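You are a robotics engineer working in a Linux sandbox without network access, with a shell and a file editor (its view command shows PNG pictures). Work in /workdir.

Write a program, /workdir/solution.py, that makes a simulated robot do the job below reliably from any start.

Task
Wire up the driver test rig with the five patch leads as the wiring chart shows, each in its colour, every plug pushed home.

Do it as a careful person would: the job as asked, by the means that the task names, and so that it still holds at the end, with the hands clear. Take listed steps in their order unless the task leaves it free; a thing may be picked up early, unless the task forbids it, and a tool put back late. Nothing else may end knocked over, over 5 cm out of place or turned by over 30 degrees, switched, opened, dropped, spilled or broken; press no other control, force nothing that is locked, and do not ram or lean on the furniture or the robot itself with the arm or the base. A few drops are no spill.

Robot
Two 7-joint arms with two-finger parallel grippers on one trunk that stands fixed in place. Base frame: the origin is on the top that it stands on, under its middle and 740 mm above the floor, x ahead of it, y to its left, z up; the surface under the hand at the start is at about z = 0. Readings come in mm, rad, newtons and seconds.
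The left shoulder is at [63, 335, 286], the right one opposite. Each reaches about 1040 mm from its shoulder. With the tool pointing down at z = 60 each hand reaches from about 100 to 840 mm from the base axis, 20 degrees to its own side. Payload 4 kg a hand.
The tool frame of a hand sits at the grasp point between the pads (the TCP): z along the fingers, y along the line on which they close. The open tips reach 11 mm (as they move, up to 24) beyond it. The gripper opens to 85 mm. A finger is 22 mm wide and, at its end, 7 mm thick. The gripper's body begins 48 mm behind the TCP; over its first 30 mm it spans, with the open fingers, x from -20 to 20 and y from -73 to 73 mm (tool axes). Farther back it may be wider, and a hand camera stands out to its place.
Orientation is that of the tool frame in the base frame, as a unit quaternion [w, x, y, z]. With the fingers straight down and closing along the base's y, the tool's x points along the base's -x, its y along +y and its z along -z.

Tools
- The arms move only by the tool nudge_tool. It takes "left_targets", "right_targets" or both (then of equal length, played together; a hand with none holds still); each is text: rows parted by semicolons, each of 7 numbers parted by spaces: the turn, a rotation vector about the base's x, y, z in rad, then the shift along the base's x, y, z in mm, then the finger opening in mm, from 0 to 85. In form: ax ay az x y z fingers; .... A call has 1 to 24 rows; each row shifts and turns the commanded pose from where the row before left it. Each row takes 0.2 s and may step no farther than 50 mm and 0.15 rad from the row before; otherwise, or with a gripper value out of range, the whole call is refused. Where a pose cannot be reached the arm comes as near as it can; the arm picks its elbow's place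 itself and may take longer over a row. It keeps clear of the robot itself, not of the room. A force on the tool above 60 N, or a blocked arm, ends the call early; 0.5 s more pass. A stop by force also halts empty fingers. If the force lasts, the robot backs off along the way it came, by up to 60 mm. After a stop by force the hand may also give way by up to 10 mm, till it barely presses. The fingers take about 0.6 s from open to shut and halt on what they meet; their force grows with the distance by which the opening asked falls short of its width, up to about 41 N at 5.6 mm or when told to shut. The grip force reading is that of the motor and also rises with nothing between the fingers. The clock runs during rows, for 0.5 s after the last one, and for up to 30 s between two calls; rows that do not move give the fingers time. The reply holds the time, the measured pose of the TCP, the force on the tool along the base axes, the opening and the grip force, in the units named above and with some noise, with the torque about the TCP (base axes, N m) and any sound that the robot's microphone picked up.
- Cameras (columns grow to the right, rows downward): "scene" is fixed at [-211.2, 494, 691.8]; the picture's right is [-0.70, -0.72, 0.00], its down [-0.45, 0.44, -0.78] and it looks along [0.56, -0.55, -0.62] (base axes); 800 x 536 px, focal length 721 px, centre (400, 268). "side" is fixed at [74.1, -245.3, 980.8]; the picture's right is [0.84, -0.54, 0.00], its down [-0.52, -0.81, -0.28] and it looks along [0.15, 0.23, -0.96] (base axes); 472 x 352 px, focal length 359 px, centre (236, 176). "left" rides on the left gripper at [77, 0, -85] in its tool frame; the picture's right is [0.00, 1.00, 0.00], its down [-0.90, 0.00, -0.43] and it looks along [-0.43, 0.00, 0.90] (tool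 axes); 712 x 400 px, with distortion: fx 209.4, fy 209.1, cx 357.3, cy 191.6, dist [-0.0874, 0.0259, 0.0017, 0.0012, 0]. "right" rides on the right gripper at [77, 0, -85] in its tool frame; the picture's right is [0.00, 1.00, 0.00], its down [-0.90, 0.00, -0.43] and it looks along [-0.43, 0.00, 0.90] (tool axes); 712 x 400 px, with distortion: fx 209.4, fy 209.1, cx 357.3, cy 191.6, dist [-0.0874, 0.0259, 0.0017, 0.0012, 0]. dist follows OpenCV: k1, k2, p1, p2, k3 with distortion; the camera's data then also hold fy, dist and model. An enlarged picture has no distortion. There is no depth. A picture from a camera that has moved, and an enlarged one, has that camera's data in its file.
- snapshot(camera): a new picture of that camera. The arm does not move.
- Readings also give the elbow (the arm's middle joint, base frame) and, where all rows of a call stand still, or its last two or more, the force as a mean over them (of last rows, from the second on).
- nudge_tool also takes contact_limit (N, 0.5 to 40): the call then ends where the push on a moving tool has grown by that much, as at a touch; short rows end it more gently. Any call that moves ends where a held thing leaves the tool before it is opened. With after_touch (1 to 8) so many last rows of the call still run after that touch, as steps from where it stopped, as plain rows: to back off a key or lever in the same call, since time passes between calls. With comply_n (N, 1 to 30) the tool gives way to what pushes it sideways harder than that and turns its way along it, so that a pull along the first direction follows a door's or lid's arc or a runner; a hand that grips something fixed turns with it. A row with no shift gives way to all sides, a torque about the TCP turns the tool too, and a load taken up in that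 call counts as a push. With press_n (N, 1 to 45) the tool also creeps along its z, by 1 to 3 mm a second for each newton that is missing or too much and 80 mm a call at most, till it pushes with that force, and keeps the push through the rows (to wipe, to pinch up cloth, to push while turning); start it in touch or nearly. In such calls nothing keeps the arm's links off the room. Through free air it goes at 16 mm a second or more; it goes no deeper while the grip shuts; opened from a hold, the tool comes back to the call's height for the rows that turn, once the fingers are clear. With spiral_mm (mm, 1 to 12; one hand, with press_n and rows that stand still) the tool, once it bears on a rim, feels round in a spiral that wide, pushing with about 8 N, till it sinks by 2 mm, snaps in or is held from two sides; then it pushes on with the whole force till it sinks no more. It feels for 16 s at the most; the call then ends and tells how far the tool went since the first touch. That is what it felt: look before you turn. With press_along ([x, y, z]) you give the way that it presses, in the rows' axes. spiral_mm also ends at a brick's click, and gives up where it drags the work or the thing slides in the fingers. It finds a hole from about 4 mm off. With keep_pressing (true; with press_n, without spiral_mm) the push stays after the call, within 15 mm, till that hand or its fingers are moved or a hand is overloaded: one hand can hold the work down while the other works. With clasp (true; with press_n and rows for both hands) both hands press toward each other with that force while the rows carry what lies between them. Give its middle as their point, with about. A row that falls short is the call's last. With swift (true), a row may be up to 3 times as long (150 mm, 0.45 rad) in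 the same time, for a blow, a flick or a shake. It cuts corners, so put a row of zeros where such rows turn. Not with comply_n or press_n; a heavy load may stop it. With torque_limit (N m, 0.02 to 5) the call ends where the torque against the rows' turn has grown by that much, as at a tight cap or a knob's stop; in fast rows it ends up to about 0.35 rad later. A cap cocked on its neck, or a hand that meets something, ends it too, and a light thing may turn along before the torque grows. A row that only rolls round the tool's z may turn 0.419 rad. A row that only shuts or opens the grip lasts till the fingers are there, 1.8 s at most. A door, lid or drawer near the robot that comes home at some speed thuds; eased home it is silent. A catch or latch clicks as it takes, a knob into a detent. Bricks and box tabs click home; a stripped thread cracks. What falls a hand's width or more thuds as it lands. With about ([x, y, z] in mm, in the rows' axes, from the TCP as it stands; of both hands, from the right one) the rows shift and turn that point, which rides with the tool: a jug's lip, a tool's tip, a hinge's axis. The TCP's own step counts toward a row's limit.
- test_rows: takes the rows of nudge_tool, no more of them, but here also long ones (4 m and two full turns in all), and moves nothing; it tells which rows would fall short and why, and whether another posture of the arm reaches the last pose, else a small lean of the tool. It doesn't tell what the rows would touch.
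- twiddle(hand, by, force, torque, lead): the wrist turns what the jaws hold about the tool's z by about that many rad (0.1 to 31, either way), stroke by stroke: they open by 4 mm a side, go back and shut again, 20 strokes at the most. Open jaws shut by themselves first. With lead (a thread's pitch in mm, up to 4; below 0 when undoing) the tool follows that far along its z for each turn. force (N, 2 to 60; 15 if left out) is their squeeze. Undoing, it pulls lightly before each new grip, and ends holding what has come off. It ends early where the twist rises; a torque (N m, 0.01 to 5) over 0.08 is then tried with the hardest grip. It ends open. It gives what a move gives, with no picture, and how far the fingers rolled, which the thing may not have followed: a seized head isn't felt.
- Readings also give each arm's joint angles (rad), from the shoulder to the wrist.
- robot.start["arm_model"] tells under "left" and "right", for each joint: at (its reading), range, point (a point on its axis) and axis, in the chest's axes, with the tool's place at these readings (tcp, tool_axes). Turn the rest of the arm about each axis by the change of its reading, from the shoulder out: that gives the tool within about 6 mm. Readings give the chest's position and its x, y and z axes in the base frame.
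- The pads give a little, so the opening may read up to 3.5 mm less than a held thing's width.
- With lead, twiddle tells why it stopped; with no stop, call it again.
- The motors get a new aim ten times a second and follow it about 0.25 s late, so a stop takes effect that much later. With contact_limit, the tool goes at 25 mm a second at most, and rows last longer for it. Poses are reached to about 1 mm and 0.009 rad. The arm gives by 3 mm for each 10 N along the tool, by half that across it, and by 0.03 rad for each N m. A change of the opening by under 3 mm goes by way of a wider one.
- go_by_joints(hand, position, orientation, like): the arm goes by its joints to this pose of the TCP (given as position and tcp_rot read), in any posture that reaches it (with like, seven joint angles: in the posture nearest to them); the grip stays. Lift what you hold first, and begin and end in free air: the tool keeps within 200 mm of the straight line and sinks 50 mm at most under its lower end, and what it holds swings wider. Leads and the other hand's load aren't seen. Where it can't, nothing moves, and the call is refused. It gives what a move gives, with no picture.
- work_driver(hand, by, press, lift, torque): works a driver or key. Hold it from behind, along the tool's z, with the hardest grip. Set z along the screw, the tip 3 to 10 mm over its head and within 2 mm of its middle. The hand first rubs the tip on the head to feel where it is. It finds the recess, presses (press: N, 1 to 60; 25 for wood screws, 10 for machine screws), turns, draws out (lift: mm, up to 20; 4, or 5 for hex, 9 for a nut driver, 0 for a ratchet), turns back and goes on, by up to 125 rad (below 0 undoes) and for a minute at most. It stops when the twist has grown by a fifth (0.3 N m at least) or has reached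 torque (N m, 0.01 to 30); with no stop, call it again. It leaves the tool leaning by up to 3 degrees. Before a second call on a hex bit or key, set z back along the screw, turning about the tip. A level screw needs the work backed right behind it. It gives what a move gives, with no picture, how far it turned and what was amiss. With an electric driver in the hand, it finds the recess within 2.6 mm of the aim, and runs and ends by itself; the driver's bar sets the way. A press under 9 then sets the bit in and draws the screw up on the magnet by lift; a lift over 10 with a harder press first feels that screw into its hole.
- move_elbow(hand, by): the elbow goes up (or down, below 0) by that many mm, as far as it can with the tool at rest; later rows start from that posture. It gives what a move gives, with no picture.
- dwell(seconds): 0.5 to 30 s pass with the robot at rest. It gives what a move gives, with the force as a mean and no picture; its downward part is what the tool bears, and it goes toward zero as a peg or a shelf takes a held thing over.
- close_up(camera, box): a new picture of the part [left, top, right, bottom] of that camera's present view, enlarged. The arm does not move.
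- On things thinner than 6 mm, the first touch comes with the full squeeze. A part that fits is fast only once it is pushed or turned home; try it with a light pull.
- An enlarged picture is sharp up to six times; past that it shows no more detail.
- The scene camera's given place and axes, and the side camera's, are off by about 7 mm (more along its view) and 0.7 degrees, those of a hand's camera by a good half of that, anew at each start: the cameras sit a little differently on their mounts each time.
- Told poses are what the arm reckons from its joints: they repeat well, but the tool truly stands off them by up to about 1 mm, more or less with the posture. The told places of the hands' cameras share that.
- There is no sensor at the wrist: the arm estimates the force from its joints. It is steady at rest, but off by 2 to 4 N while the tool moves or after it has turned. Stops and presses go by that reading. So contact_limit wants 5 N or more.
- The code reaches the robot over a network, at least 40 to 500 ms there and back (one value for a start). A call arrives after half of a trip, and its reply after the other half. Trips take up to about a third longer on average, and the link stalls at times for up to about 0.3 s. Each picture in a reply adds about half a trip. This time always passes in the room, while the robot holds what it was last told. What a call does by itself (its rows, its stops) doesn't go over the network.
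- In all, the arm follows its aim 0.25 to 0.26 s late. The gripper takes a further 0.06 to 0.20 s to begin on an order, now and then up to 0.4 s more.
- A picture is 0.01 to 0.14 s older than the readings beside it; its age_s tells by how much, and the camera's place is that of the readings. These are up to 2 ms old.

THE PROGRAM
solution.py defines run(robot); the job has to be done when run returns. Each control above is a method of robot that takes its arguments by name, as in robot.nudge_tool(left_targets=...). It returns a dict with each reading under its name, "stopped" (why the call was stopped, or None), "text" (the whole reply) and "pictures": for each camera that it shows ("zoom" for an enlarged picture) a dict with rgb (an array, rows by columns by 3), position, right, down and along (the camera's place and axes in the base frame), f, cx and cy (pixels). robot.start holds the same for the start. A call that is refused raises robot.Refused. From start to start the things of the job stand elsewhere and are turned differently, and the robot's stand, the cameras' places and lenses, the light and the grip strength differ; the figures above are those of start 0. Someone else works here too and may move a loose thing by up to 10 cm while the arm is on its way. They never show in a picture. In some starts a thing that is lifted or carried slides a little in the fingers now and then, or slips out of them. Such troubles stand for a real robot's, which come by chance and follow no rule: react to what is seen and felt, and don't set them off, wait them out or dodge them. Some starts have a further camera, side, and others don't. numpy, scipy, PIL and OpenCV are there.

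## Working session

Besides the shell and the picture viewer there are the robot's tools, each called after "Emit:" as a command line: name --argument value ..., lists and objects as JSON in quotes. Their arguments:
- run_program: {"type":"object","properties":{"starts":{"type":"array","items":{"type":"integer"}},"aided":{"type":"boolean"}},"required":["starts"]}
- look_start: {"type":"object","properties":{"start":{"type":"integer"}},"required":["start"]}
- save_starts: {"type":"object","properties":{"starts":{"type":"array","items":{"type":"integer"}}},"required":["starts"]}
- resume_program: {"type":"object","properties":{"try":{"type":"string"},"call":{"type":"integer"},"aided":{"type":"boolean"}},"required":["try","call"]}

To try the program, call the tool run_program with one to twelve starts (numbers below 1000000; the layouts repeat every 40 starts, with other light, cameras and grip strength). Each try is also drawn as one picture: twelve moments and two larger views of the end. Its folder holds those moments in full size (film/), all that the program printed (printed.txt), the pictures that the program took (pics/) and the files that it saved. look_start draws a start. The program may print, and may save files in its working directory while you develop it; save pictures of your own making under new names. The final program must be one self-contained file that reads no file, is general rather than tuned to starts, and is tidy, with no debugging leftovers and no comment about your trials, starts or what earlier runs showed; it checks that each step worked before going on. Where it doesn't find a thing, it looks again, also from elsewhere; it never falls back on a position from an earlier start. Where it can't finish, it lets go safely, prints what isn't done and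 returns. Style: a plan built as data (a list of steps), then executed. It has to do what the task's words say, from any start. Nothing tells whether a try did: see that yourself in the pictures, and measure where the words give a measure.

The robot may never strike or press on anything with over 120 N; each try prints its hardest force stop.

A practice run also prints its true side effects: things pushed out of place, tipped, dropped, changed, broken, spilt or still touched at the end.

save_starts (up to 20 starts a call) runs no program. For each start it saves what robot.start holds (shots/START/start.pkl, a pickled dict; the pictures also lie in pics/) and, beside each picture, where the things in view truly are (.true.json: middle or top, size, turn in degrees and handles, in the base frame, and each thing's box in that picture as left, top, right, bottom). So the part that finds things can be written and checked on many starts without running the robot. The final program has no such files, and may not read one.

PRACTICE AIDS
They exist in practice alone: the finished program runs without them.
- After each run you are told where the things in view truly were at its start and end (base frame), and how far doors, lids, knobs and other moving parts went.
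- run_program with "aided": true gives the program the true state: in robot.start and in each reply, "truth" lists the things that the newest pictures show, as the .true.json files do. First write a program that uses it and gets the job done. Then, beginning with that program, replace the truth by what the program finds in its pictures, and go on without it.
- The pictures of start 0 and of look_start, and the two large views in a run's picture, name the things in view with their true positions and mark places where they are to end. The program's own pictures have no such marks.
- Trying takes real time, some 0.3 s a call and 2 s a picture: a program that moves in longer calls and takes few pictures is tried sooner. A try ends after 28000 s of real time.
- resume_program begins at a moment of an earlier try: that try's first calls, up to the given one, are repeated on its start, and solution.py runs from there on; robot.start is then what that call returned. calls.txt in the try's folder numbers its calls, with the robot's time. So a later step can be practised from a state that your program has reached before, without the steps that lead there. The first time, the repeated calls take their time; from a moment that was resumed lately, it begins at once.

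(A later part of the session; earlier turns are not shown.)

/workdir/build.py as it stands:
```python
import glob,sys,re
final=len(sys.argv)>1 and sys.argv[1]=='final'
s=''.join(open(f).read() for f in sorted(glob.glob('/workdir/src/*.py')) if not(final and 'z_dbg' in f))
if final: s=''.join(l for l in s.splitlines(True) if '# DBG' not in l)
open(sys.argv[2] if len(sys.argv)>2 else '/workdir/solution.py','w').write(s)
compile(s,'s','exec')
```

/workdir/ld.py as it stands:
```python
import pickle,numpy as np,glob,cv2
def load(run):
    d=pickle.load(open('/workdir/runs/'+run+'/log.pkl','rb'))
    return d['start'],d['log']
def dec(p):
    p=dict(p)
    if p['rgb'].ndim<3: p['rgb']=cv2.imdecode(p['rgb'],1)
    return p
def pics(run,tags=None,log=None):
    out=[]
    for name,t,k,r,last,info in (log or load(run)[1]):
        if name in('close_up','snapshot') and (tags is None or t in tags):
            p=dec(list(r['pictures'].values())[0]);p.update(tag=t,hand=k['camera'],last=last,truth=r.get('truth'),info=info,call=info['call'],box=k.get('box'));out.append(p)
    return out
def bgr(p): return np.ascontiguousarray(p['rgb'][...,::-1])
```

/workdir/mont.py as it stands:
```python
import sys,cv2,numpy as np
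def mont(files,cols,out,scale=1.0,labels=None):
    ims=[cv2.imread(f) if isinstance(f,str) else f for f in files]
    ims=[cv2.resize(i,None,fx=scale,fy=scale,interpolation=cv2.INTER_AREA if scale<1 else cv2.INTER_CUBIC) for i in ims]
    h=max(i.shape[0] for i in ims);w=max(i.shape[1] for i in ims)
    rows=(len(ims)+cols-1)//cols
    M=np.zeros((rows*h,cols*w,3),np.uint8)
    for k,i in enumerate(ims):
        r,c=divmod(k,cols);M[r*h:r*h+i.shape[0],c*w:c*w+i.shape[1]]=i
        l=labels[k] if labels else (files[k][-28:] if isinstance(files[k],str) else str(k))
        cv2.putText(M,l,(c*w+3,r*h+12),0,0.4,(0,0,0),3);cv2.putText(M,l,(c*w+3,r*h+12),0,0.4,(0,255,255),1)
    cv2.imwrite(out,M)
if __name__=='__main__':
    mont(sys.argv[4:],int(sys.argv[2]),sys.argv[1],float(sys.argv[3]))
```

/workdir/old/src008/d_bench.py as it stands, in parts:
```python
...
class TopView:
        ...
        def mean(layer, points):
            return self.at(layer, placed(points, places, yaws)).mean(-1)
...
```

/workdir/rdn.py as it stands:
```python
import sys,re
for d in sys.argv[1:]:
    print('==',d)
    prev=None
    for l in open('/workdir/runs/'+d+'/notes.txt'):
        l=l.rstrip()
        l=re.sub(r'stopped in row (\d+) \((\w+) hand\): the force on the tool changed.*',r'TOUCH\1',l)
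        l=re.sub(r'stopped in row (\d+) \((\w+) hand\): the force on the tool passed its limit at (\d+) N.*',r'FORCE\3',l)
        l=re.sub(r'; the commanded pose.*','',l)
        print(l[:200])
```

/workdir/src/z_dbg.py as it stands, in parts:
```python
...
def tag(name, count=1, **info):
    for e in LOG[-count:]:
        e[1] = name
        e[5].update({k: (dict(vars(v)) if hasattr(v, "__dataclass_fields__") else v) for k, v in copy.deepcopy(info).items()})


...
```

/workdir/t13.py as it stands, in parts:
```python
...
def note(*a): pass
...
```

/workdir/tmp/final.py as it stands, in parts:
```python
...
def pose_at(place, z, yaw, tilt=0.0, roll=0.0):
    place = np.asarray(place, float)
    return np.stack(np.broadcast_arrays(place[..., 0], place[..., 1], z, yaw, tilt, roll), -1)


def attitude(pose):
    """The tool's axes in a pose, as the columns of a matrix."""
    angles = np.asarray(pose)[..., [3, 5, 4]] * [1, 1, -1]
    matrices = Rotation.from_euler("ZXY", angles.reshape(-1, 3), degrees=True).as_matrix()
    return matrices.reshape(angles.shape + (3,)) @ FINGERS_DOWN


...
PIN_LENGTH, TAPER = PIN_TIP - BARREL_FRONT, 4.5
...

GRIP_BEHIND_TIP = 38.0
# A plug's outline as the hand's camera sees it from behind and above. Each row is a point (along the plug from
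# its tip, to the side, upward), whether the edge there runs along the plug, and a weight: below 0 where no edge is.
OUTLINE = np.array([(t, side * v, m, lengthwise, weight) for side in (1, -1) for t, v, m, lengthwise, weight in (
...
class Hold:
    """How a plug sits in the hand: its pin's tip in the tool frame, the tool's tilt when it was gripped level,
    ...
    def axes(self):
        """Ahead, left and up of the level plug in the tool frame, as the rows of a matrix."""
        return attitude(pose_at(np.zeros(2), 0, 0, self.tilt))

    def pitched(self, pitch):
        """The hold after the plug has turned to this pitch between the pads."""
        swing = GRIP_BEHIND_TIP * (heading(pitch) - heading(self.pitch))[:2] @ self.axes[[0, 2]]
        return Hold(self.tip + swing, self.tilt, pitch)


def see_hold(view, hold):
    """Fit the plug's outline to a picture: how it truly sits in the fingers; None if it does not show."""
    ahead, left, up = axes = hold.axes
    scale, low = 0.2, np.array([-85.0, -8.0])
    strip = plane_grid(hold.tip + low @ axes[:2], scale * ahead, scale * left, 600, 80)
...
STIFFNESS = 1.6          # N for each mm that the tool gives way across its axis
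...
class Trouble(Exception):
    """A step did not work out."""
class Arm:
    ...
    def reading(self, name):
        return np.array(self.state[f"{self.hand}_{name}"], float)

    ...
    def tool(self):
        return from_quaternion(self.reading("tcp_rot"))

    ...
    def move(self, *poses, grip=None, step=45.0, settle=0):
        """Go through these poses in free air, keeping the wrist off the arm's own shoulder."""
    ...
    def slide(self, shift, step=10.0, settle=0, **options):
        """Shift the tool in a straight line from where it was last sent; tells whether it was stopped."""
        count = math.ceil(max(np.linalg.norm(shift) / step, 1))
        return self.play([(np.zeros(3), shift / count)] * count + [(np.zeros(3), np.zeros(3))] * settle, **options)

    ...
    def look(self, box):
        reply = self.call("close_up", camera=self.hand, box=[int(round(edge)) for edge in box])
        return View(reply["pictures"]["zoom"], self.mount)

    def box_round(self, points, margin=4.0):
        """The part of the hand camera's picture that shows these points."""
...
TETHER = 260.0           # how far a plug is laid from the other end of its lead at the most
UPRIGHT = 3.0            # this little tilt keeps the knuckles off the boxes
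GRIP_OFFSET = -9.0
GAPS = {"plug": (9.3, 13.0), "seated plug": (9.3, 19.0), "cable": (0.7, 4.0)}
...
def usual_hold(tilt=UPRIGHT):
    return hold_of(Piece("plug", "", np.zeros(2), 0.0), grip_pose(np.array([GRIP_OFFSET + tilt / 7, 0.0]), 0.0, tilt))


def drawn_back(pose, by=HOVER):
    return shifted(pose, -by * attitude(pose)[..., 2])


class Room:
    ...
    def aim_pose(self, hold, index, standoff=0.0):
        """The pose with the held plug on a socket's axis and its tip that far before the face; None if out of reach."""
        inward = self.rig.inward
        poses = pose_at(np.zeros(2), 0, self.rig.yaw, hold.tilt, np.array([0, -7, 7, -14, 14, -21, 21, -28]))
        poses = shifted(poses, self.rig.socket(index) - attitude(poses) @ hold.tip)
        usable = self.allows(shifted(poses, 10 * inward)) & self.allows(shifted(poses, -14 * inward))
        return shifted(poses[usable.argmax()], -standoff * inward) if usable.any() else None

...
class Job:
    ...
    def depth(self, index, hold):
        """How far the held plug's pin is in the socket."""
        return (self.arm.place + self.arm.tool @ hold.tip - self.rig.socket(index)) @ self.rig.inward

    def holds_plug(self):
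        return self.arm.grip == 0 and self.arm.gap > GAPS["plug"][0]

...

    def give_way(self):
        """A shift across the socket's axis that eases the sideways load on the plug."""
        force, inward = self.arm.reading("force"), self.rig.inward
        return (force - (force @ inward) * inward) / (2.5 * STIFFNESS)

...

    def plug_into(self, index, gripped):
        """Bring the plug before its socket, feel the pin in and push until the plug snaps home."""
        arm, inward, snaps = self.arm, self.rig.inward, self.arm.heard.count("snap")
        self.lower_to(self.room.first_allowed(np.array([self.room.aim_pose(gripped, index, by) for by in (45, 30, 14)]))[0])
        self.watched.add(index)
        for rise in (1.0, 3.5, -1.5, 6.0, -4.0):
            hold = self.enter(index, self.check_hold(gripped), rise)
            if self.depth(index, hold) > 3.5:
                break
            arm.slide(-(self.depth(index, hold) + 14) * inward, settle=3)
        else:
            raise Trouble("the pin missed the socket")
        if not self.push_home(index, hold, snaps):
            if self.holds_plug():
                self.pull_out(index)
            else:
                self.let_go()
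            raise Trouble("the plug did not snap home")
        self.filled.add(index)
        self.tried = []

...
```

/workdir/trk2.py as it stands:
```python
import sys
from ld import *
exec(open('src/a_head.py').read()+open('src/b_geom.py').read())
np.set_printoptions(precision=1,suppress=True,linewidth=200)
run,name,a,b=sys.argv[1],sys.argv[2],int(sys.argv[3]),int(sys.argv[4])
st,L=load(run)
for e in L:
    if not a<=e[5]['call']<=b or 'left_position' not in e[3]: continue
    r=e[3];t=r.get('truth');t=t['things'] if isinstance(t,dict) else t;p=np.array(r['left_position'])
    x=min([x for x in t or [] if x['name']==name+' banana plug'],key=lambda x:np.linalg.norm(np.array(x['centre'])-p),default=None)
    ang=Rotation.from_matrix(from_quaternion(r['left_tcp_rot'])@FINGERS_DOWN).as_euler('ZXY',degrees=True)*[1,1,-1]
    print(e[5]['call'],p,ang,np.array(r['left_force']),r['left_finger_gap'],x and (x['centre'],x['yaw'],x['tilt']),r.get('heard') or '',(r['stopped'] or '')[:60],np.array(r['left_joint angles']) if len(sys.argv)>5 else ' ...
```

```bash
cd /workdir; grep -hE " (held|enter|lever|levered|push|last|TROUBLE|stopped|DOUBT|FEEL) " runs/014_start30/notes.txt | cut -c1-170; echo; grep -hE " (grip|held|enter|lever|levered|push|last|TROUBLE|stopped|DOUBT|FEEL) " runs/014_start34/notes.txt | cut -c1-170 | tail -42; grep -h " enter " runs/014*/notes.txt | awk '{print $6, ($10>3.5)}' | sort | uniq -c
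```

```text
29 t44 held [0. 0. 2.] 0.55
31 t49 enter 9 rise 1.00 roll -14.0 depth 6.51 [-4.2 0.3 1.3] gap 11.2
32 t51 push 14 depth 14.7 [-14.7 6. 5.5] snap False gap 11.2
33 t52 last 15.2 [-16.3 5.1 4.5] gap 11.2
50 t80 held [ 1.1 0.2 -0.6] 0.70
52 t84 enter 7 rise 1.00 roll 0.00 depth 7.63 [-2. 1.9 0.1] gap 11.2
53 t86 push 14 depth 16.2 [-13.1 5.8 4.2] snap False gap 11.2
54 t88 last 16.3 [-16.6 5.3 3.3] gap 11.2
70 t116 held [0.6 0.2 2. ] 0.71
72 t120 enter 4 rise 1.00 roll 0.00 depth 7.35 [-4.3 -1.1 2.3] gap 11.2
73 t122 push 14 depth 15.9 [-11.4 2.4 3.3] snap False gap 11.2
74 t124 last 16.0 [-15.1 3.6 3. ] gap 11.2
90 t148 held [0. 0.2 2. ] 0.68
92 t153 enter 1 rise 1.00 roll 0.00 depth 6.75 [-3.3 0.7 2.6] gap 11.2
93 t155 push 14 depth 16.2 [-15. 0.6 5.1] snap False gap 11.2
94 t156 last 16.3 [-20.4 0.3 5.3] gap 11.2
110 t186 held [0.1 0.5 1.4] 0.60
112 t191 enter 2 rise 1.00 roll 0.00 depth 8.02 [-3. -2.7 0.6] gap 11.2
113 t193 push 14 depth 15.5 [-17. 1.3 4.9] snap False gap 11.2
114 t194 last 15.5 [-21.1 0.8 5.4] gap 11.2
133 t231 held [-0.7 0. 0. ] 0.68
135 t236 enter 0 rise 1.00 roll 0.00 depth 8.07 [-4.6 1.7 0.9] gap 11.2
136 t238 push 14 depth 16.3 [-10.5 -1.7 3.8] snap False gap 11.2
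137 t239 last 16.3 [-15.3 -1.4 3.6] gap 11.2
148 t257 TROUBLE the plug is not where it was seen
174 t308 held [-0.1 -0.2 3.6] 0.67
176 t313 enter 8 rise 1.00 roll -7.00 depth 4.10 [-5.9 2.5 2.7] gap 11.2
177 t315 push 14 depth 9.87 [-19.2 6.1 4.2] None False gap 11.2
178 t317 push 20 depth 11.3 [-23.2 5.8 3.8] None False gap 11.2
179 t318 push 27 depth 19.6 [-22.7 3.7 3.1] None False gap 11.2
196 t342 held [ 1.6 5.5 -12.4] 0.61
198 t347 enter 6 rise 1.00 roll 0.00 depth 3.26 [-8.3 2.6 6.1] gap 10.8
199 t348 lever 4.44 [-7.1 3.5 9.3] gap 11.2
200 t349 levered 8.61 [-8.2 1.6 7.2] gap 11.2
201 t351 push 14 depth 16.5 [-13.8 4.7 1.3] snap False gap 11.2
202 t352 last 16.6 [-15.9 3.1 1.3] gap 11.2
219 t382 held [ 0.9 -0.5 4. ] 0.59
221 t386 enter 5 rise 1.00 roll 0.00 depth 5.17 [-6.8 -0.2 0.8] gap 11.2
222 t389 push 14 depth 12.0 [-18.1 4. 8.5] None False gap 11.2
223 t390 push 20 depth 16.0 [-16.3 2.4 2. ] snap False gap 11.2
224 t391 last 16.1 [-17.6 1.7 1.2] gap 11.2
241 t419 held [ 0.7 0. -0.8] 0.62
243 t423 enter 3 rise 1.00 roll 0.00 depth 7.32 [-3.2 1.2 -0.5] gap 11.2
244 t426 push 14 depth 16.6 [-11.4 -0.8 2.8] snap False gap 11.2
245 t427 last 16.6 [-16.6 -0.7 2.6] gap 11.2

111 t209 grip [ 238.7 -159.6 25.8 111.8 3. 0. ] 24 gap 11.3
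114 t219 held [ 0.3 0. -0.6] 0.65
116 t224 enter 5 rise 1.00 roll 0.00 depth 8.74 [-0.6 1.7 -1.1] gap 11.3
117 t226 push 14 depth 16.0 [-15.3 0.9 3.3] snap False gap 11.3
118 t228 last 15.9 [-19.8 1.9 4.9] gap 11.3
131 t250 grip [306.7 50.5 25.8 101.8 3. 0. ] 32 gap 11.3
134 t256 held [ 0.5 -0.2 -0.2] 0.58
136 t260 enter 3 rise 1.00 roll 0.00 depth 7.66 [-0.8 -2.4 1. ] gap 11.3
137 t263 push 14 depth 16.2 [-17.1 -1.4 5.2] snap False gap 11.3
138 t264 last 16.2 [-21.9 -0.7 5.1] gap 11.3
152 t288 grip [227.2 231.8 27.1 63.3 36. 0. ] 24 gap 11.3
166 t321 grip [285.1 270.7 27.1 95.5 12. 0. ] 32 gap 11.3
169 t330 held [-0.5 0. 0. ] 0.61
171 t335 enter 2 rise 1.00 roll 0.00 depth 8.48 [-1.3 0.5 -0.7] gap 11.3
172 t337 push 14 depth 15.7 [-18. -1.2 6.5] snap False gap 11.3
173 t339 last 15.7 [-22.3 -1.8 2.6] gap 11.3
187 t360 grip [217.5 78.4 25.8 -30. 3. 0. ] 32 gap 11.7
190 t365 held [ -0.2 3.5 -13.4] 0.57
193 t372 TROUBLE the plug has shifted in the fingers
205 t391 grip [345.3 259.3 25.8 -12.4 3. 0. ] 24 gap 11.7
208 t394 held [ -1.1 5.5 -14.6] 0.56
211 t401 TROUBLE the plug has shifted in the fingers
224 t422 grip [334. 214.8 25.8 7.9 3. 0. ] 24 gap 12.1
227 t426 held [ -0.8 4. -12.4] 0.58
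229 t430 enter 0 rise 1.00 roll 0.00 depth 3.86 [-9.3 1.4 1.7] gap 12.1
230 t432 lever 5.64 [-10.8 0.3 12.6] gap 12.1
231 t434 levered 6.38 [-13. 1.5 11.8] gap 12.1
232 t435 push 14 depth 10.7 [-18.1 0.2 8.4] None False gap 11.7
233 t437 push 20 depth 12.6 [-24.1 -1.4 3.9] None False gap 11.7
234 t439 push 27 depth 17.6 [-24.2 -0.7 -2.6] snap False gap 11.7
235 t440 last 18.3 [-28.4 -0.4 0.5] gap 11.7
249 t465 grip [225.1 12.6 24.8 -55. 3. 0. ] 20 gap 2.70
263 t496 grip [214.2 102.9 25.8 130. 3. 0. ] 32 gap 11.3
267 t507 held [0.1 0. 0.4] 0.70
269 t512 enter 4 rise 1.00 roll 0.00 depth 7.80 [-2. 0. 1.7] gap 11.3
270 t514 push 14 depth 15.6 [-15.9 0.2 7.5] snap False gap 11.3
271 t515 last 15.7 [-19.4 -1.1 5.6] gap 11.3
284 t537 grip [229.8 80.8 25.8 107.9 3. 0. ] 32 gap 11.3
287 t543 held [-0.5 0. -0.6] 0.65
289 t548 enter 1 rise 1.00 roll 0.00 depth 8.08 [-2.5 0. -0.3] gap 11.3
290 t550 push 14 depth 15.4 [-18.4 0.1 6.5] snap False gap 11.3
291 t552 last 15.4 [-20.6 0.5 4.3] gap 11.3
      3 1.00 0
    117 1.00 1
      1 3.50 0
      1 3.50 1
```

```bash
cd /workdir; tail -n 12 runs/014_start30/printed.txt | cut -c1-600; ls runs/014_start30 runs/014_start30/film; grep -h " last " runs/014*/notes.txt | tr -d '[]' | awk '{d+=$4; f+=$5; n++; print $4,$5,$6,$7,$9}' | python3 -c "
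import sys,numpy as np
a=np.loadtxt(sys.stdin);print(a.mean(0),a.std(0),a.min(0),a.max(0))"
```

```text
The blue lead: the plug is not where it was seen.
10 []
All five leads are wired.
runs/014_start30:
calls.txt
film
film.png
log.pkl
notes.txt
pics
printed.txt
solution.py

runs/014_start30/film:
00_0s.png
01_26s.png
02_44s.png
03_69s.png
04_92s.png
05_125s.png
06_148s.png
07_186s.png
08_241s.png
09_304s.png
10_357s.png
11_438s.png
[ 16.45462185 -16.86554622   1.50588235   3.10084034  11.20420168] [0.58693734 3.09630946 2.1024713  1.20108465 0.09821513] [ 15.1 -28.4  -3.    0.2  10.8] [ 18.3 -10.9   6.7   5.6  11.7]
```

```bash
cd /workdir; python3 trk2.py 014_start30 blue 170 184; python3 rdn.py 014_start30 | sed -n '/^137 /,/^202 /p'; python3 trk2.py 014_start34 red 184 240
```

```text
170 [202.8   2.8  26.1] [117.2  -0.1   3. ] [-0.5  0.8  1.5] 23.6 ([198.0, 13.0, 6.0], -153.0, 90)   
171 [202.8   2.8  26. ] [117.2  -0.1   3. ] [-0.6  0.7  1.1] 11.2 ([198.0, 13.0, 6.0], -153.0, 90)   
172 [ 305.7 -167.1  400.4] [ 0.2 -0.   3.2] [-2.7  1.6  0.8] 11.2 ([317.0, -167.0, 379.0], 103.0, 95)   
173 [ 350.7 -300.9   55.2] [-0.2 -6.8  2.6] [ 0.2  1.2 -0.7] 11.2 ([362.0, -303.0, 34.0], 99.0, 95)   
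175 [ 390.7 -300.6   54.4] [ 0.3 -7.2  3. ] [-0.6  1.2 -1.3] 11.2 ([402.0, -303.0, 33.0], 100.0, 95)   
176 [ 400.2 -300.6   54.7] [ 0.2 -7.1  2.6] [-5.9  2.5  2.7] 11.2 ([412.0, -303.0, 34.0], 99.0, 95)   
177 [ 406.3 -301.4   53.6] [ 0.2 -6.9  1.6] [-19.2   6.1   4.2] 11.2 ([417.0, -304.0, 33.0], 102.0, 96)   
178 [ 407.9 -301.4   53.1] [ 0.  -6.9  1.1] [-23.2   5.8   3.8] 11.2 ([417.0, -304.0, 33.0], 103.0, 97)   
179 [ 416.2 -300.7   53. ] [-0.2 -7.   1. ] [-22.7   3.7   3.1] 11.2 ([421.0, -303.0, 34.0], 98.0, 95)   
180 [ 416.  -300.3   53.3] [-0.  -7.5  2.2] [-6.3 -2.4 -2.2] 11.2 ([421.0, -303.0, 34.0], 97.0, 94) snap  
181 [ 415.7 -300.3   53.4] [-0.1 -7.6  2.6] [ 0.5 -4.  -3.4] 11.2 ([421.0, -303.0, 35.0], 96.0, 94)   
182 [ 415.8 -300.4   53.6] [-0.  -7.7  2.3] [-0.6  1.3  1.7] 24.0 ([421.0, -303.0, 36.0], 91.0, 91)   
183 [ 411.7 -294.8   75.4] [ 0.4 -7.3  3.2] [ 0.7 -0.8  2. ] 24.0 ([421.0, -303.0, 36.0], 91.0, 91)   
184 [ 387.9 -285.9  145.5] [ 0.4 -7.1  3.2] [-0.1  0.5  1.8] 24.0 ([421.0, -303.0, 36.0], 91.0, 91)   
137 t239 last 16.3 [-15.3 -1.4 3.6] gap 11.2
146 t252 choose blue [[[361. 89.4] 97.3 1.17] [[403.1 96.5] 98.8 1.13]] 5.82
148 t257 TROUBLE the plug is not where it was seen
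152 t262 choose blue [[[403.3 95.8] 99.4 1.17] [[361.2 88.6] 97.6 1.14]] 8.07
154 t266 grasp (cable blue [340.5 14.2] 30.0 1.00) cost 0.00 firm False
157 t271 grip [339.8 13.8 24.8 30. 3. 0. ] 20 gap 2.80
157 t271 landing None [0.54 [154.8 12.7]] hang [224.8 12.8 400. 0. 3. 0. ]
158 t276 put down [313.9 52.4 27.8 30. 3. 0. ]
166 t288 choose blue [[[305.6 92.8] 86.1 1.39] [[198.3 12. ] 117.3 1.39]] 0.53
168 t294 grasp (plug blue [198.1 11.8] 117.3 1.50) cost 0.01 firm True
171 t299 grip [202.5 3.2 25.8 117.3 3. 0. ] 24 gap 11.2
171 t299 landing 8 [0.00 [ 235.2 -167.2]] hang [ 305.2 -167.1 400. 0. 3. 0. ]
174 t308 held [-0.1 -0.2 3.6] 0.67
176 t313 enter 8 rise 1.00 roll -7.00 depth 4.10 [-5.9 2.5 2.7] gap 11.2
177 t315 push 14 depth 9.87 [-19.2 6.1 4.2] None False gap 11.2
178 t317 push 20 depth 11.3 [-23.2 5.8 3.8] None False gap 11.2
179 t318 push 27 depth 19.6 [-22.7 3.7 3.1] None False gap 11.2
188 t329 choose blue [[[ 271.4 -237.3] 50.6 1.26]] 1.09
190 t333 grasp (plug blue [ 271.7 -236.3] 48.8 1.43) cost 0.44 firm True
193 t338 grip [ 265.4 -243.5 25.8 48.8 3. 0. ] 32 gap 11.2
196 t342 held [ 1.6 5.5 -12.4] 0.61
198 t347 enter 6 rise 1.00 roll 0.00 depth 3.26 [-8.3 2.6 6.1] gap 10.8
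199 t348 lever 4.44 [-7.1 3.5 9.3] gap 11.2
200 t349 levered 8.61 [-8.2 1.6 7.2] gap 11.2
201 t351 push 14 depth 16.5 [-13.8 4.7 1.3] snap False gap 11.2
202 t352 last 16.6 [-15.9 3.1 1.3] gap 11.2
185 [216.2  79.4  48.6] [-30.3   0.3   3. ] [ 0.1 -0.3 -0.4] 32.4 ([225.0, 74.0, 9.0], 64.0, 76)   
186 [217.5  78.5  25.2] [-30.3   0.3   3. ] [-0.7  1.1  0.3] 32.4 ([225.0, 74.0, 9.0], 64.0, 76)   
187 [218.   78.5  25.4] [-30.3   0.3   3. ] [-0.6  0.8 -0.8] 11.7 ([225.0, 75.0, 9.0], 63.0, 76)   
188 [216.1  78.9  95.7] [-30.3   0.3   3. ] [-0.1  0.2 -0.7] 11.7 ([223.0, 75.0, 79.0], 63.0, 76)   
189 [352.7 280.9  54.6] [ 0.1 -0.1  3. ] [-0.4  1.3  0. ] 11.7 ([360.0, 281.0, 38.0], 94.0, 76)   
191 [352.7 280.9  54.6] [ 0.1 -0.1  3. ] [-0.3  1.4  0.4] 11.7 ([360.0, 281.0, 38.0], 94.0, 76)   
192 [343.2 280.8 124.7] [-0.  -0.1  3. ] [-0.3  1.5 -0.5] 11.7 ([351.0, 281.0, 108.0], 94.0, 76)   
193 [335.2 252.7  27.9] [29.9 -0.1  2.9] [-0.4  1.   1.7] 11.7 ([342.0, 256.0, 11.0], 124.0, 76)   
194 [335.2 252.7  27.8] [29.9 -0.   2.7] [0.5 0.3 1.4] 23.8 ([345.0, 258.0, 13.0], 118.0, 65)   
195 [335.3 252.6  48.3] [29.9  0.   3. ] [-0.1  2.1  0.8] 23.8 ([352.0, 256.0, 13.0], 116.0, 67)   
196 [331.3 250.2 117.7] [30.  -0.2  3.1] [0.3 1.  1.8] 23.8 ([354.0, 258.0, 9.0], 141.0, 75)   
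197 [275.7  13.  300.3] [-0.1  0.3 -4. ] [ 0.2  0.4 -0.1] 23.8 ([422.0, 151.0, 36.0], -90.0, 90)   
198 [275.5  13.  300.3] [-0.   0.2 -4. ] [ 0.  -0.4 -0.2] 85.0 ([422.0, 151.0, 36.0], -90.0, 90)   
201 [365.2 255.7 135.3] [-22.   -0.1   2.9] [0.1 0.2 1.4] 85.0 ([354.0, 258.0, 9.0], 141.0, 75)   
203 [344.2 260.1  49.1] [-12.5   0.1   3. ] [0.  0.7 0.1] 23.8 ([354.0, 258.0, 9.0], 141.0, 75)   
204 [345.  258.6  25.5] [-12.5   0.1   3. ] [ 0.4 -0.4  1.6] 23.8 ([354.0, 258.0, 9.0], 141.0, 75)   
205 [344.9 258.7  25.6] [-12.5   0.1   3. ] [ 0.2 -0.8  1. ] 11.7 ([353.0, 257.0, 9.0], 131.0, 75)   
206 [342.7 259.5  96.1] [-12.5   0.2   3. ] [-0.1 -0.7 -1.7] 11.7 ([351.0, 258.0, 80.0], 131.0, 75)   
207 [352.2 280.5  54.3] [-0.1 -0.1  3.2] [-1.   0.1  0.5] 11.7 ([361.0, 281.0, 38.0], 144.0, 75)   
209 [352.2 280.6  54.3] [-0.1 -0.1  3.2] [-1.4 -0.3  0.7] 11.7 ([361.0, 281.0, 38.0], 143.0, 75)   
210 [343.1 280.5 124.1] [-0.  -0.1  3.2] [-1.1 -0.7 -1.4] 11.7 ([352.0, 281.0, 108.0], 143.0, 75)   
211 [335.2 212.3  28.1] [17.7  0.3  2.8] [-0.7  0.7  1.7] 11.7 ([343.0, 215.0, 11.0], 160.0, 75)   
212 [335.2 212.3  28.1] [17.7  0.3  2.8] [-0.9  0.4  1.6] 24.2 ([342.0, 216.0, 9.0], -176.0, 77)   
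213 [334.2 212.5  48.7] [17.6  0.2  2.9] [-0.1  0.1  0.2] 24.2 ([342.0, 216.0, 9.0], -176.0, 77)   
214 [331.1 210.7 118.3] [17.7  0.1  2.8] [0.9 0.5 0.1] 24.2 ([342.0, 216.0, 9.0], -176.0, 77)   
215 [275.   12.8 299.8] [-0.1 -0.  -4. ] [0.3 0.1 0.8] 24.2 ([422.0, 151.0, 36.0], -90.0, 90)   
216 [275.2  12.8 300.5] [-0.1 -0.  -4.1] [-0.8 -0.1  1.4] 85.0 ([422.0, 151.0, 36.0], -90.0, 90)   
217 [275.   12.6 299.5] [-0.1 -0.2 -4. ] [-0.2 -0.1  0.5] 85.0 ([422.0, 151.0, 36.0], -90.0, 90)   
220 [354.  217.5 136.6] [0.5 0.4 2.9] [ 0.2 -0.4  0.8] 85.0 ([342.0, 216.0, 9.0], -176.0, 77)   
222 [332.9 214.9  49.1] [ 8.  -0.2  3.1] [0.4 0.2 0.8] 24.6 ([342.0, 216.0, 9.0], -176.0, 77)   
223 [333.7 214.5  24.7] [ 8.1 -0.1  3.1] [-0.5 -0.8 -0.4] 24.6 ([342.0, 216.0, 9.0], -176.0, 77)   
224 [333.7 214.6  24.9] [ 8.  -0.2  3.1] [-0.8 -0.5 -0.7] 12.1 ([342.0, 216.0, 9.0], -169.0, 77)   
225 [331.9 214.9  95.8] [ 8.  -0.2  3.1] [ 0.4 -1.2 -0.5] 12.1 ([340.0, 216.0, 79.0], -169.0, 77)   
226 [351.4 281.2  53.8] [ 0.2 -0.1  3. ] [-0.1 -0.2 -0.1] 12.1 ([360.0, 281.0, 38.0], -177.0, 77)   
228 [392.7 280.6  60. ] [ 0.2 -0.1  3. ] [ 0.3 -0.1 -0.8] 12.1 ([401.0, 281.0, 44.0], -177.0, 77)   
229 [402.2 281.1  59.1] [-0.1  0.1  2.4] [-9.3  1.4  1.7] 12.1 ([411.0, 281.0, 43.0], -178.0, 76)   
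230 [402.8 281.1  57.9] [-0.1  0.1  3.3] [-10.8   0.3  12.6] 12.1 ([411.0, 281.0, 42.0], -178.0, 77)   
231 [403.6 281.   57.6] [-0.1  0.2  3.1] [-13.    1.5  11.8] 12.1 ([412.0, 281.0, 42.0], -178.0, 78)   
232 [408.2 281.2  53.6] [-0.2  0.2  2.1] [-18.1   0.2   8.4] 11.7 ([416.0, 281.0, 39.0], -161.0, 83)   
233 [410.3 281.2  53.3] [-0.5  0.3  1.4] [-24.1  -1.4   3.9] 11.7 ([417.0, 281.0, 39.0], -153.0, 84)   
234 [415.4 281.   52.2] [-0.3  0.3  1.3] [-24.2  -0.7  -2.6] 11.7 ([422.0, 281.0, 38.0], -133.0, 85) snap  
235 [416.2 281.1  51.9] [-0.2  0.5  0.8] [-28.4  -0.4   0.5] 11.7 ([422.0, 281.0, 38.0], -122.0, 86)   
236 [415.5 281.   51.2] [0.1 0.1 2.4] [ -1.1   2.5 -11.9] 11.7 ([422.0, 281.0, 37.0], -107.0, 88)   
237 [415.5 281.   51. ] [0.1 0.2 2.5] [-0.4 -1.2 -0.6] 24.2 ([422.0, 281.0, 36.0], -95.0, 89)   
238 [411.  280.6  76.7] [0.1 0.1 3.4] [ 0.8  0.7 -0.4] 24.2 ([422.0, 281.0, 36.0], -95.0, 89)   
239 [387.1 279.7 145.8] [0.1 0.1 3.4] [ 0.   0.  -1.6] 24.2 ([422.0, 281.0, 36.0], -95.0, 89)   
240 [275.6  13.  300. ] [-0.2 -0.  -4.1] [-1.2  0.1 -0.3] 24.2 ([422.0, 151.0, 36.0], -90.0, 90)   
```

```bash
cd /workdir; cat hv.py | head -30; python3 hv.py 014_start30:148:blue; python3 rdn.py 014_start33 | grep -B6 -A12 "stopped"
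```

```text
import sys
from ld import *
from mont import mont
exec(''.join(open(f'src/{f}.py').read() for f in ('a_head','b_geom','c_rig','d_bench')))
np.set_printoptions(precision=1,suppress=True,linewidth=200)
ims=[];lab=[]
for a in sys.argv[1:]:
    run,cs,col=a.split(':');st,L=load(run);P=pics(run,['hover'],L)
    inf=next(e[5] for e in L if 'shift' in e[5]);m=Mount(st,'left');m.shift,m.turn=inf['shift'],inf['turn']
    for c in cs.split(','):
        p=min(P,key=lambda p:abs(p['call']-int(c)));v=View(p,m);g=p['info']['grasp']
        fx=inf['rig']['origin'][0]
        top=TopView([v],g[:2]-100,g[:2]+100,0.5,lambda q:q[...,0]<fx-5)
        im=np.nan_to_num(lookup(v.rgb,v.project(top.grid)))[...,::-1];im=(255*(im/255)**0.8).astype(np.uint8).copy()
        mp=np.dstack([top.maps[col],top.things,top.metal]);mp=(mp*255).astype(np.uint8)
        for q in top.plugs(col):
            o=(q.place-top.low)*2;e=o+59*heading(q.yaw)[:2];cv2.arrowedLine(mp,tuple(o.astype(int).tolist()),tuple(e.astype(int).tolist()),(0,0,255),1);print(run,c,q)
        ims+=[im,mp];lab+=[run[4:]+':'+str(p['call']),'']
mont(ims,4,'tmp/a.png',1.1,lab)
014_start30 148 Piece(kind='plug', colour='blue', place=array([403.2,  95.2]), yaw=np.float64(99.39999999999998), score=1.4713149070739746)
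221 t445 push 20 depth 11.9 [-28. -1.2 1.2] None False gap 11.2
222 t447 push 27 depth 17.1 [-22.3 -0.5 -2. ] snap False gap 11.2
223 t448 last 17.6 [-26.1 -0.7 0.2] gap 11.2
232 t462 choose red [[[258.3 127.2] -134.5 1.44]] 4.45
235 t473 grasp (plug red [257.8 126.5] -134.9 1.46) cost 3.28 firm True
238 t480 grip [264.6 133.3 25.8 225.1 3. 0. ] 32 gap 11.2
240 t482 stopped stopped in row 1 (left hand): the held thing left the tool
240 t482 holding the arm was stopped on its way 0.00 [265.7 133.9 95.7 225.1 3.1 -0. ]
241 t484 TROUBLE the arm was stopped on its way
247 t496 choose red [[[260.9 122.4] -133.9 1.43]] 5.08
250 t507 grasp (plug red [259.2 121.5] -134.5 1.41) cost 3.01 firm True
253 t513 grip [266. 128.3 25.8 225.5 3. 0. ] 32 gap 11.2
257 t524 held [0.4 0.5 1.4] 0.69
259 t528 enter 0 rise 1.00 roll 0.00 depth 7.51 [-4.7 -0.3 -1.2] gap 11.2
260 t531 push 14 depth 17.3 [-9.6 -1. 1.2] snap False gap 11.2
261 t532 last 17.3 [-14.6 -1.7 3.1] gap 11.2
```

View /workdir/tmp/a.png

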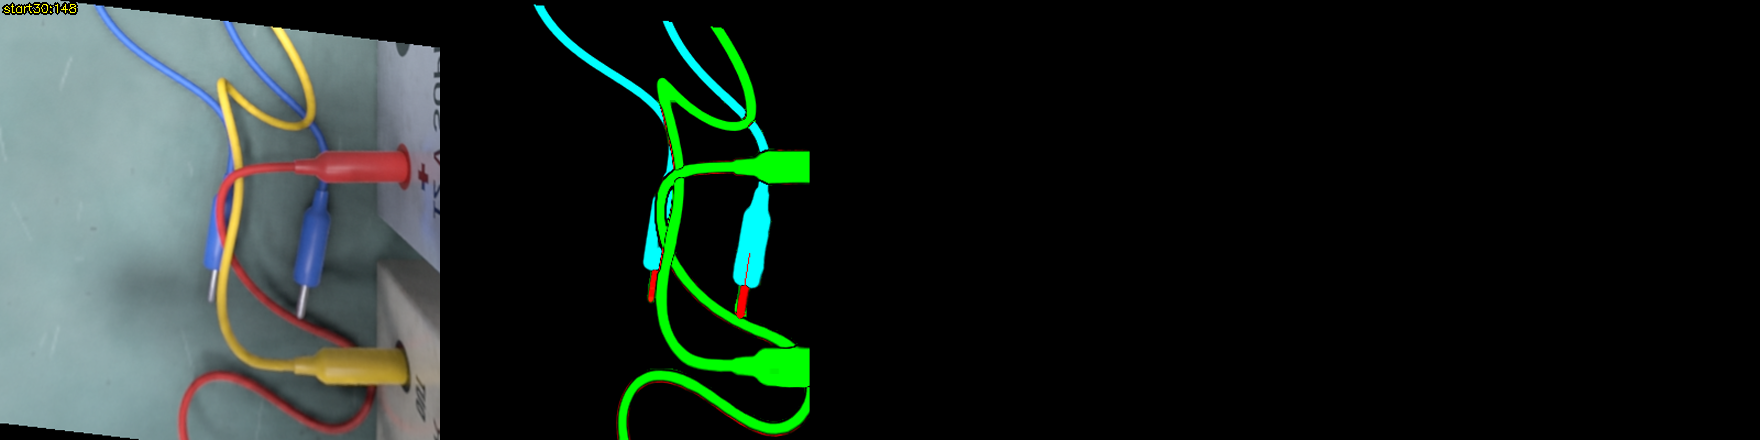

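```bash
cd /workdir; python3 trk2.py 014_start33 red 210 243; python3 rdn.py 014_start33 | sed -n '/^20[0-9] /,/^223 /p'; grep -h " push 2[07] " runs/014*/notes.txt | wc -l; for r in runs/014*; do grep -hE " (held|enter|push) " $r/notes.txt | grep -B3 " push 20 " | grep -v "^--" | cut -c1-110| sed "s|^|${r:9} |"; done
```

```text
210 [241.8 146.  135.6] [88.5  0.   2.8] [ 0.  -1.4  0.1] 84.9 ([241.0, 136.0, 7.0], -155.0, 83)   
212 [241.1 125.4  48.8] [89.2 -0.3  3.2] [-0.5 -0.6  1.1] 32.5 ([241.0, 136.0, 7.0], -155.0, 83)   
213 [242.2 127.   25.4] [89.2 -0.1  3.4] [-0.1 -0.8  0.7] 32.5 ([241.0, 136.0, 7.0], -155.0, 83)   
214 [242.4 126.8  25.6] [89.2 -0.3  3.2] [ 0.3 -0.8  0.2] 11.2 ([243.0, 136.0, 7.0], -163.0, 83)   
215 [285.2  93.3 400.1] [ -0.   0. -10.] [ 3.9  1.  -3.2] 11.2 ([290.0, 93.0, 380.0], 133.0, 70)   
216 [350.8 150.7  55.7] [ 0.1 -0.   3.3] [ 2.7  1.  -1.1] 11.2 ([360.0, 151.0, 37.0], 108.0, 83)   
218 [391.6 151.4  59.2] [ 0.1 -0.   3.2] [ 1.8 -0.6 -2.5] 11.2 ([401.0, 151.0, 41.0], 108.0, 83)   
219 [402.3 151.   58.4] [-0.2  0.   2.7] [-7.7 -0.9  1. ] 11.2 ([411.0, 151.0, 40.0], 109.0, 83)   
220 [407.3 151.2  58.1] [-0.5  0.2  1.9] [-20.8  -1.4   5.9] 11.2 ([416.0, 151.0, 39.0], 108.0, 83)   
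221 [409.4 151.2  57.6] [-0.5  0.6  1.3] [-28.   -1.2   1.2] 11.2 ([417.0, 151.0, 39.0], 104.0, 84)   
222 [414.6 151.1  56.4] [-0.3  0.6  1.4] [-22.3  -0.5  -2. ] 11.2 ([422.0, 151.0, 38.0], 100.0, 86) snap  
223 [415.2 151.1  56. ] [-0.3  0.7  1.1] [-26.1  -0.7   0.2] 11.2 ([422.0, 151.0, 37.0], 98.0, 87)   
224 [414.7 150.9  55.3] [0.  0.3 2.5] [ -0.4   2.1 -14.7] 11.2 ([422.0, 151.0, 37.0], 95.0, 88)   
225 [414.7 150.8  55.3] [0.1 0.3 2.4] [2.1 1.8 0. ] 23.9 ([422.0, 151.0, 36.0], 92.0, 89)   
226 [410.2 150.8  80.7] [0.1 0.1 3.1] [1.5 2.7 0.1] 23.9 ([422.0, 151.0, 36.0], 92.0, 89)   
227 [386.8 150.3 150.5] [0.1 0.1 3.1] [ 2.3  0.5 -1.6] 23.9 ([422.0, 151.0, 36.0], 92.0, 89)   
228 [275.1  13.4 300. ] [-0.1 -0.  -4. ] [ 1.6  2.9 -0.9] 23.9 ([257.0, 126.0, 6.0], 135.0, 90)   
229 [275.1  13.3 300.2] [-0.1 -0.  -4. ] [ 1.6  2.2 -1.2] 85.2 ([257.0, 126.0, 6.0], 135.0, 90)   
230 [275.   13.1 300.4] [ 0.  -0.1 -4.2] [ 1.5  0.9 -1. ] 85.2 ([257.0, 126.0, 6.0], 135.0, 90)   
233 [258.2  89.5 220.8] [164.5   0.    1.2] [-0.1 -0.3  2.2] 85.2 ([257.0, 126.0, 6.0], 135.0, 90)   
234 [251.8 118.7 136.1] [-134.5    0.1    3.1] [0.1 0.2 1.9] 85.2 ([257.0, 126.0, 6.0], 135.0, 90)   
236 [265.4 134.9  48.6] [-134.8   -0.     3.1] [-1.3  0.8  1.4] 31.6 ([257.0, 126.0, 6.0], 135.0, 90)   
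237 [264.8 132.4  26.1] [-134.8   -0.     3.1] [1.3 0.1 2.2] 31.6 ([257.0, 126.0, 6.0], 135.0, 90)   
238 [266.5 131.   27. ] [-134.8    0.4    3.3] [ 1.6 -1.7  3.9] 11.2 ([259.0, 123.0, 6.0], 132.0, 89)   
239 [265.6 134.1  96. ] [-134.9    0.1    3.1] [ 0.3 -0.1 -1. ] 0.0 ([259.0, 122.0, 7.0], 108.0, 84)   
240 [265.7 133.9  95.7] [-134.9   -0.     3.1] [ 1.  -0.7  0.8] 0.0 ([259.0, 122.0, 7.0], 108.0, 84)  stopped in row 1 (left hand): the held thing left the tool;  
241 [265.7 134.   95.6] [-134.9    0.     3.2] [ 0.9 -1.   1. ] 0.0 ([259.0, 122.0, 7.0], 108.0, 84)   
242 [265.7 134.   95.6] [-134.9    0.     3.2] [ 1.1 -1.   1. ] 23.9 ([259.0, 122.0, 7.0], 108.0, 84)   
243 [272.5  53.1 255.9] [74.9 -0.1 -1.7] [ 0.8  1.4 -0.3] 23.9 ([259.0, 122.0, 7.0], 108.0, 84)   
200 t394 grip [182.5 233.7 27.7 113. 22. 0. ] 24 gap 11.2
200 t394 landing None [0.72 [315.7 -26.9]] hang [385.7 -26.9 400. 0. 3. 0. ]
201 t400 put down [234.5 124.4 29.7 83. 22. 0. ]
209 t414 choose red [[[296.8 -35.3] -44.9 1.44] [[242. 136.7] 88.8 1.36]] 0.70
211 t420 grasp (plug red [241.7 136.3] 88.8 1.47) cost 0.68 firm True
214 t427 grip [241.5 126.7 25.8 88.8 3. 0. ] 32 gap 11.2
214 t427 landing 2 [0.68 [215.6 93. ]] hang [285.6 93.1 400. 0. -10. 0. ]
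217 t436 held [ 0.1 1.2 -6. ] 0.64
219 t441 enter 2 rise 1.00 roll 0.00 depth 5.37 [-7.7 -0.9 1. ] gap 11.2
220 t444 push 14 depth 10.0 [-20.8 -1.4 5.9] None False gap 11.2
221 t445 push 20 depth 11.9 [-28. -1.2 1.2] None False gap 11.2
222 t447 push 27 depth 17.1 [-22.3 -0.5 -2. ] snap False gap 11.2
223 t448 last 17.6 [-26.1 -0.7 0.2] gap 11.2
12
start20 49 t90 held [ 0.9 0.5 -4.2] 0.58
start20 51 t96 enter 3 rise 1.00 roll 0.00 depth 6.70 [-6.5 -1. 0.7] gap 11.2
start20 52 t98 push 14 depth 12.7 [-17.7 1.1 0.9] None False gap 11.2
start20 53 t99 push 20 depth 18.0 [-16.3 -1.9 -0.9] snap False gap 10.8
start30 174 t308 held [-0.1 -0.2 3.6] 0.67
start30 176 t313 enter 8 rise 1.00 roll -7.00 depth 4.10 [-5.9 2.5 2.7] gap 11.2
start30 177 t315 push 14 depth 9.87 [-19.2 6.1 4.2] None False gap 11.2
start30 178 t317 push 20 depth 11.3 [-23.2 5.8 3.8] None False gap 11.2
start30 219 t382 held [ 0.9 -0.5 4. ] 0.59
start30 221 t386 enter 5 rise 1.00 roll 0.00 depth 5.17 [-6.8 -0.2 0.8] gap 11.2
start30 222 t389 push 14 depth 12.0 [-18.1 4. 8.5] None False gap 11.2
start30 223 t390 push 20 depth 16.0 [-16.3 2.4 2. ] snap False gap 11.2
start32 89 t172 held [-0.2 1. -3.6] 0.67
start32 91 t177 enter 6 rise 1.00 roll 0.00 depth 5.94 [-3.8 1.3 -0.5] gap 11.1
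start32 92 t179 push 14 depth 12.0 [-21. 7.4 4.9] None False gap 11.1
start32 93 t181 push 20 depth 12.4 [-21.6 3.3 3.8] None False gap 11.1
start33 33 t61 held [-1.1 -0.5 6.8] 0.60
start33 35 t65 enter 9 rise 3.50 roll 0.00 depth 3.12 [-6.9 1.9 -2.5] gap 11.2
start33 38 t70 push 14 depth 8.81 [-18.5 5.6 2.8] None False gap 11.2
start33 39 t72 push 20 depth 15.5 [-21.8 5.8 3. ] snap False gap 11.2
start33 118 t229 held [-0.2 0.5 2.8] 0.68
start33 120 t234 enter 8 rise 1.00 roll 0.00 depth 6.41 [-5. 2.9 0.8] gap 11.2
start33 121 t237 push 14 depth 11.2 [-17.1 7.8 7.8] None False gap 11.2
start33 122 t238 push 20 depth 15.0 [-18.4 3.5 4.7] snap False gap 11.2
start33 217 t436 held [ 0.1 1.2 -6. ] 0.64
start33 219 t441 enter 2 rise 1.00 roll 0.00 depth 5.37 [-7.7 -0.9 1. ] gap 11.2
start33 220 t444 push 14 depth 10.0 [-20.8 -1.4 5.9] None False gap 11.2
start33 221 t445 push 20 depth 11.9 [-28. -1.2 1.2] None False gap 11.2
start34 227 t426 held [ -0.8 4. -12.4] 0.58
start34 229 t430 enter 0 rise 1.00 roll 0.00 depth 3.86 [-9.3 1.4 1.7] gap 12.1
start34 232 t435 push 14 depth 10.7 [-18.1 0.2 8.4] None False gap 11.7
start34 233 t437 push 20 depth 12.6 [-24.1 -1.4 3.9] None False gap 11.7
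```

```bash
cd /workdir; python3 - <<'E'
p='src/h_job.py';s=open(p).read()
a=s.index('    def give_way(');b=s.index('    def plug_into(')
s=s[:a]+'''    def load(self):
        """The force with which the hand pushes towards the sockets, and a shift that eases the load across that."""
        force, inward = self.arm.reading("force"), self.rig.inward
        return -force @ inward, (force - (force @ inward) * inward) / (2.5 * STIFFNESS)

    def push(self, index, hold, force):
        """Push the plug on into its socket with about that force."""
        pushing, aside = self.load()
        way = max(PIN_LENGTH - self.depth(index, hold), 0) + max((force - pushing) / STIFFNESS, 3)
        self.arm.slide(way * self.rig.inward + aside * (pushing > 10), step=3, settle=2, contact_limit=force + 8)
        arm = self.arm; note("push", force, "depth", self.depth(index, hold), arm.reading("force"), arm.state.get("heard"), bool(arm.state["stopped"]), "gap", arm.gap)  # DBG

    def ease_off(self):
        for _ in range(3):
            pushing, aside = self.load()
            if abs(pushing) > 2.5 or np.linalg.norm(aside) > 1.5:
                self.arm.slide(aside - pushing / STIFFNESS * self.rig.inward, step=4, settle=2)

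    def push_home(self, index, hold, snaps, forces=(14, 20, 27)):
        """Push harder and harder until one more snap is heard, then the last bit of the way; tells whether it was."""
        def snapped():
            return self.arm.heard.count("snap") > snaps

        for force in forces:
            if self.holds_plug() and not snapped():
                self.push(index, hold, force)
        if not snapped():
            self.ease_off()    # a jammed plug may straighten and snap as the load comes off
        if self.holds_plug() and snapped():
            self.push(index, hold, 15)
        self.ease_off()
        return snapped()

    def check_hold(self, index, hold):
        """See how the plug sits in the fingers now. One that stays askew is better gripped anew, if that may help."""
        arm = self.arm
        if not self.holds_plug():
            raise Trouble("the plug has slipped out of the fingers")
        view = arm.look(arm.box_round(arm.place + np.array([(42, 0, 22), (-52, 0, 22), (-40, 0, 5)]) @ arm.tool.T))
        tag("aim", 1, hold=hold, rig=self.rig, shift=arm.mount.shift, turn=arm.mount.turn)  # DBG
        seen = see_hold(view, hold) or hold
        sunk = (hold.tip - seen.pitched(0.0).tip) @ hold.axes[2]
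        if self.room.aim_pose(seen.levelled(), index) is not None:
            seen = seen.levelled()
        if (abs(seen.pitch) > 13 or sunk > 3.6) and len(self.tried) < 3:
            raise Trouble("the plug has shifted in the fingers")
        return seen

    def enter(self, index, hold, rise):
        """Put the pin's tip into the socket, and lever a plug that is still pitched straight there."""
        arm, inward = self.arm, self.rig.inward
        near = self.room.aim_pose(hold, index, 5.0)
        if near is None:
            raise Trouble("the plug has slid too far in the fingers")
        arm.move(drawn_back(near, rise), step=8, settle=3)
        arm.slide(14 * inward, step=3, contact_limit=12)
        note("enter", index, "rise", rise, "roll", near[5], "depth", self.depth(index, hold), arm.reading("force"), "gap", arm.gap, "tilt", near[4])  # DBG
        if abs(hold.pitch) > 3 and self.depth(index, hold) > 1.5:
            arm.slide(arm.tool @ (hold.tip - hold.pitched(0.0).tip), step=2, settle=2)
            hold = hold.pitched(0.0)
            note("lever", self.depth(index, hold), arm.reading("force"), "gap", arm.gap)  # DBG
            arm.slide(max(9 - self.depth(index, hold), 1) * inward, step=3, contact_limit=10)
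            note("levered", self.depth(index, hold), arm.reading("force"), "gap", arm.gap)  # DBG
        return hold

'''+s[b:]
s=s.replace("self.check_hold(gripped)","self.check_hold(index, gripped)")
open(p,'w').write(s)
p='src/e_held.py';s=open(p).read()
s=s.replace('''        return Hold(self.tip + swing, self.tilt, pitch)
''','''        return Hold(self.tip + swing, self.tilt, pitch)

    def levelled(self):
        """The same hold with the hand leaning so as to undo the pitch, as far as the boxes let it."""
        tilt = max(self.tilt - self.pitch, UPRIGHT)
        return Hold(self.tip, tilt, self.pitch + tilt - self.tilt)
''')
s=s.replace('''GRIP_BEHIND_TIP = 38.0
''','''GRIP_BEHIND_TIP = 38.0
UPRIGHT = 3.0            # this little tilt keeps the knuckles off the boxes
''')
open(p,'w').write(s)
p='src/g_room.py';s=open(p).read()
s=s.replace('''UPRIGHT = 3.0            # this little tilt keeps the knuckles off the boxes
''','')
open(p,'w').write(s)
E
python3 build.py; python3 build.py final tmp/final.py; python3 - <<'E'
exec(open('/workdir/tmp/final.py').read())
h=usual_hold().pitched(-14.0);l=h.levelled();print(h,l)
rear=usual_hold().tip-GRIP_BEHIND_TIP*usual_hold().axes[0]
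print(attitude(pose_at(np.zeros(2),0,0,l.tilt))@(l.tip-rear))
E
```

```text
Hold(tip=array([-36.41091141,   0.        ,  30.9834869 ]), tilt=np.float64(3.0), pitch=-14.0) Hold(tip=array([-36.41091141,   0.        ,  30.9834869 ]), tilt=np.float64(17.0), pitch=np.float64(0.0))
[3.80000000e+01 0.00000000e+00 7.44206232e-16]
```

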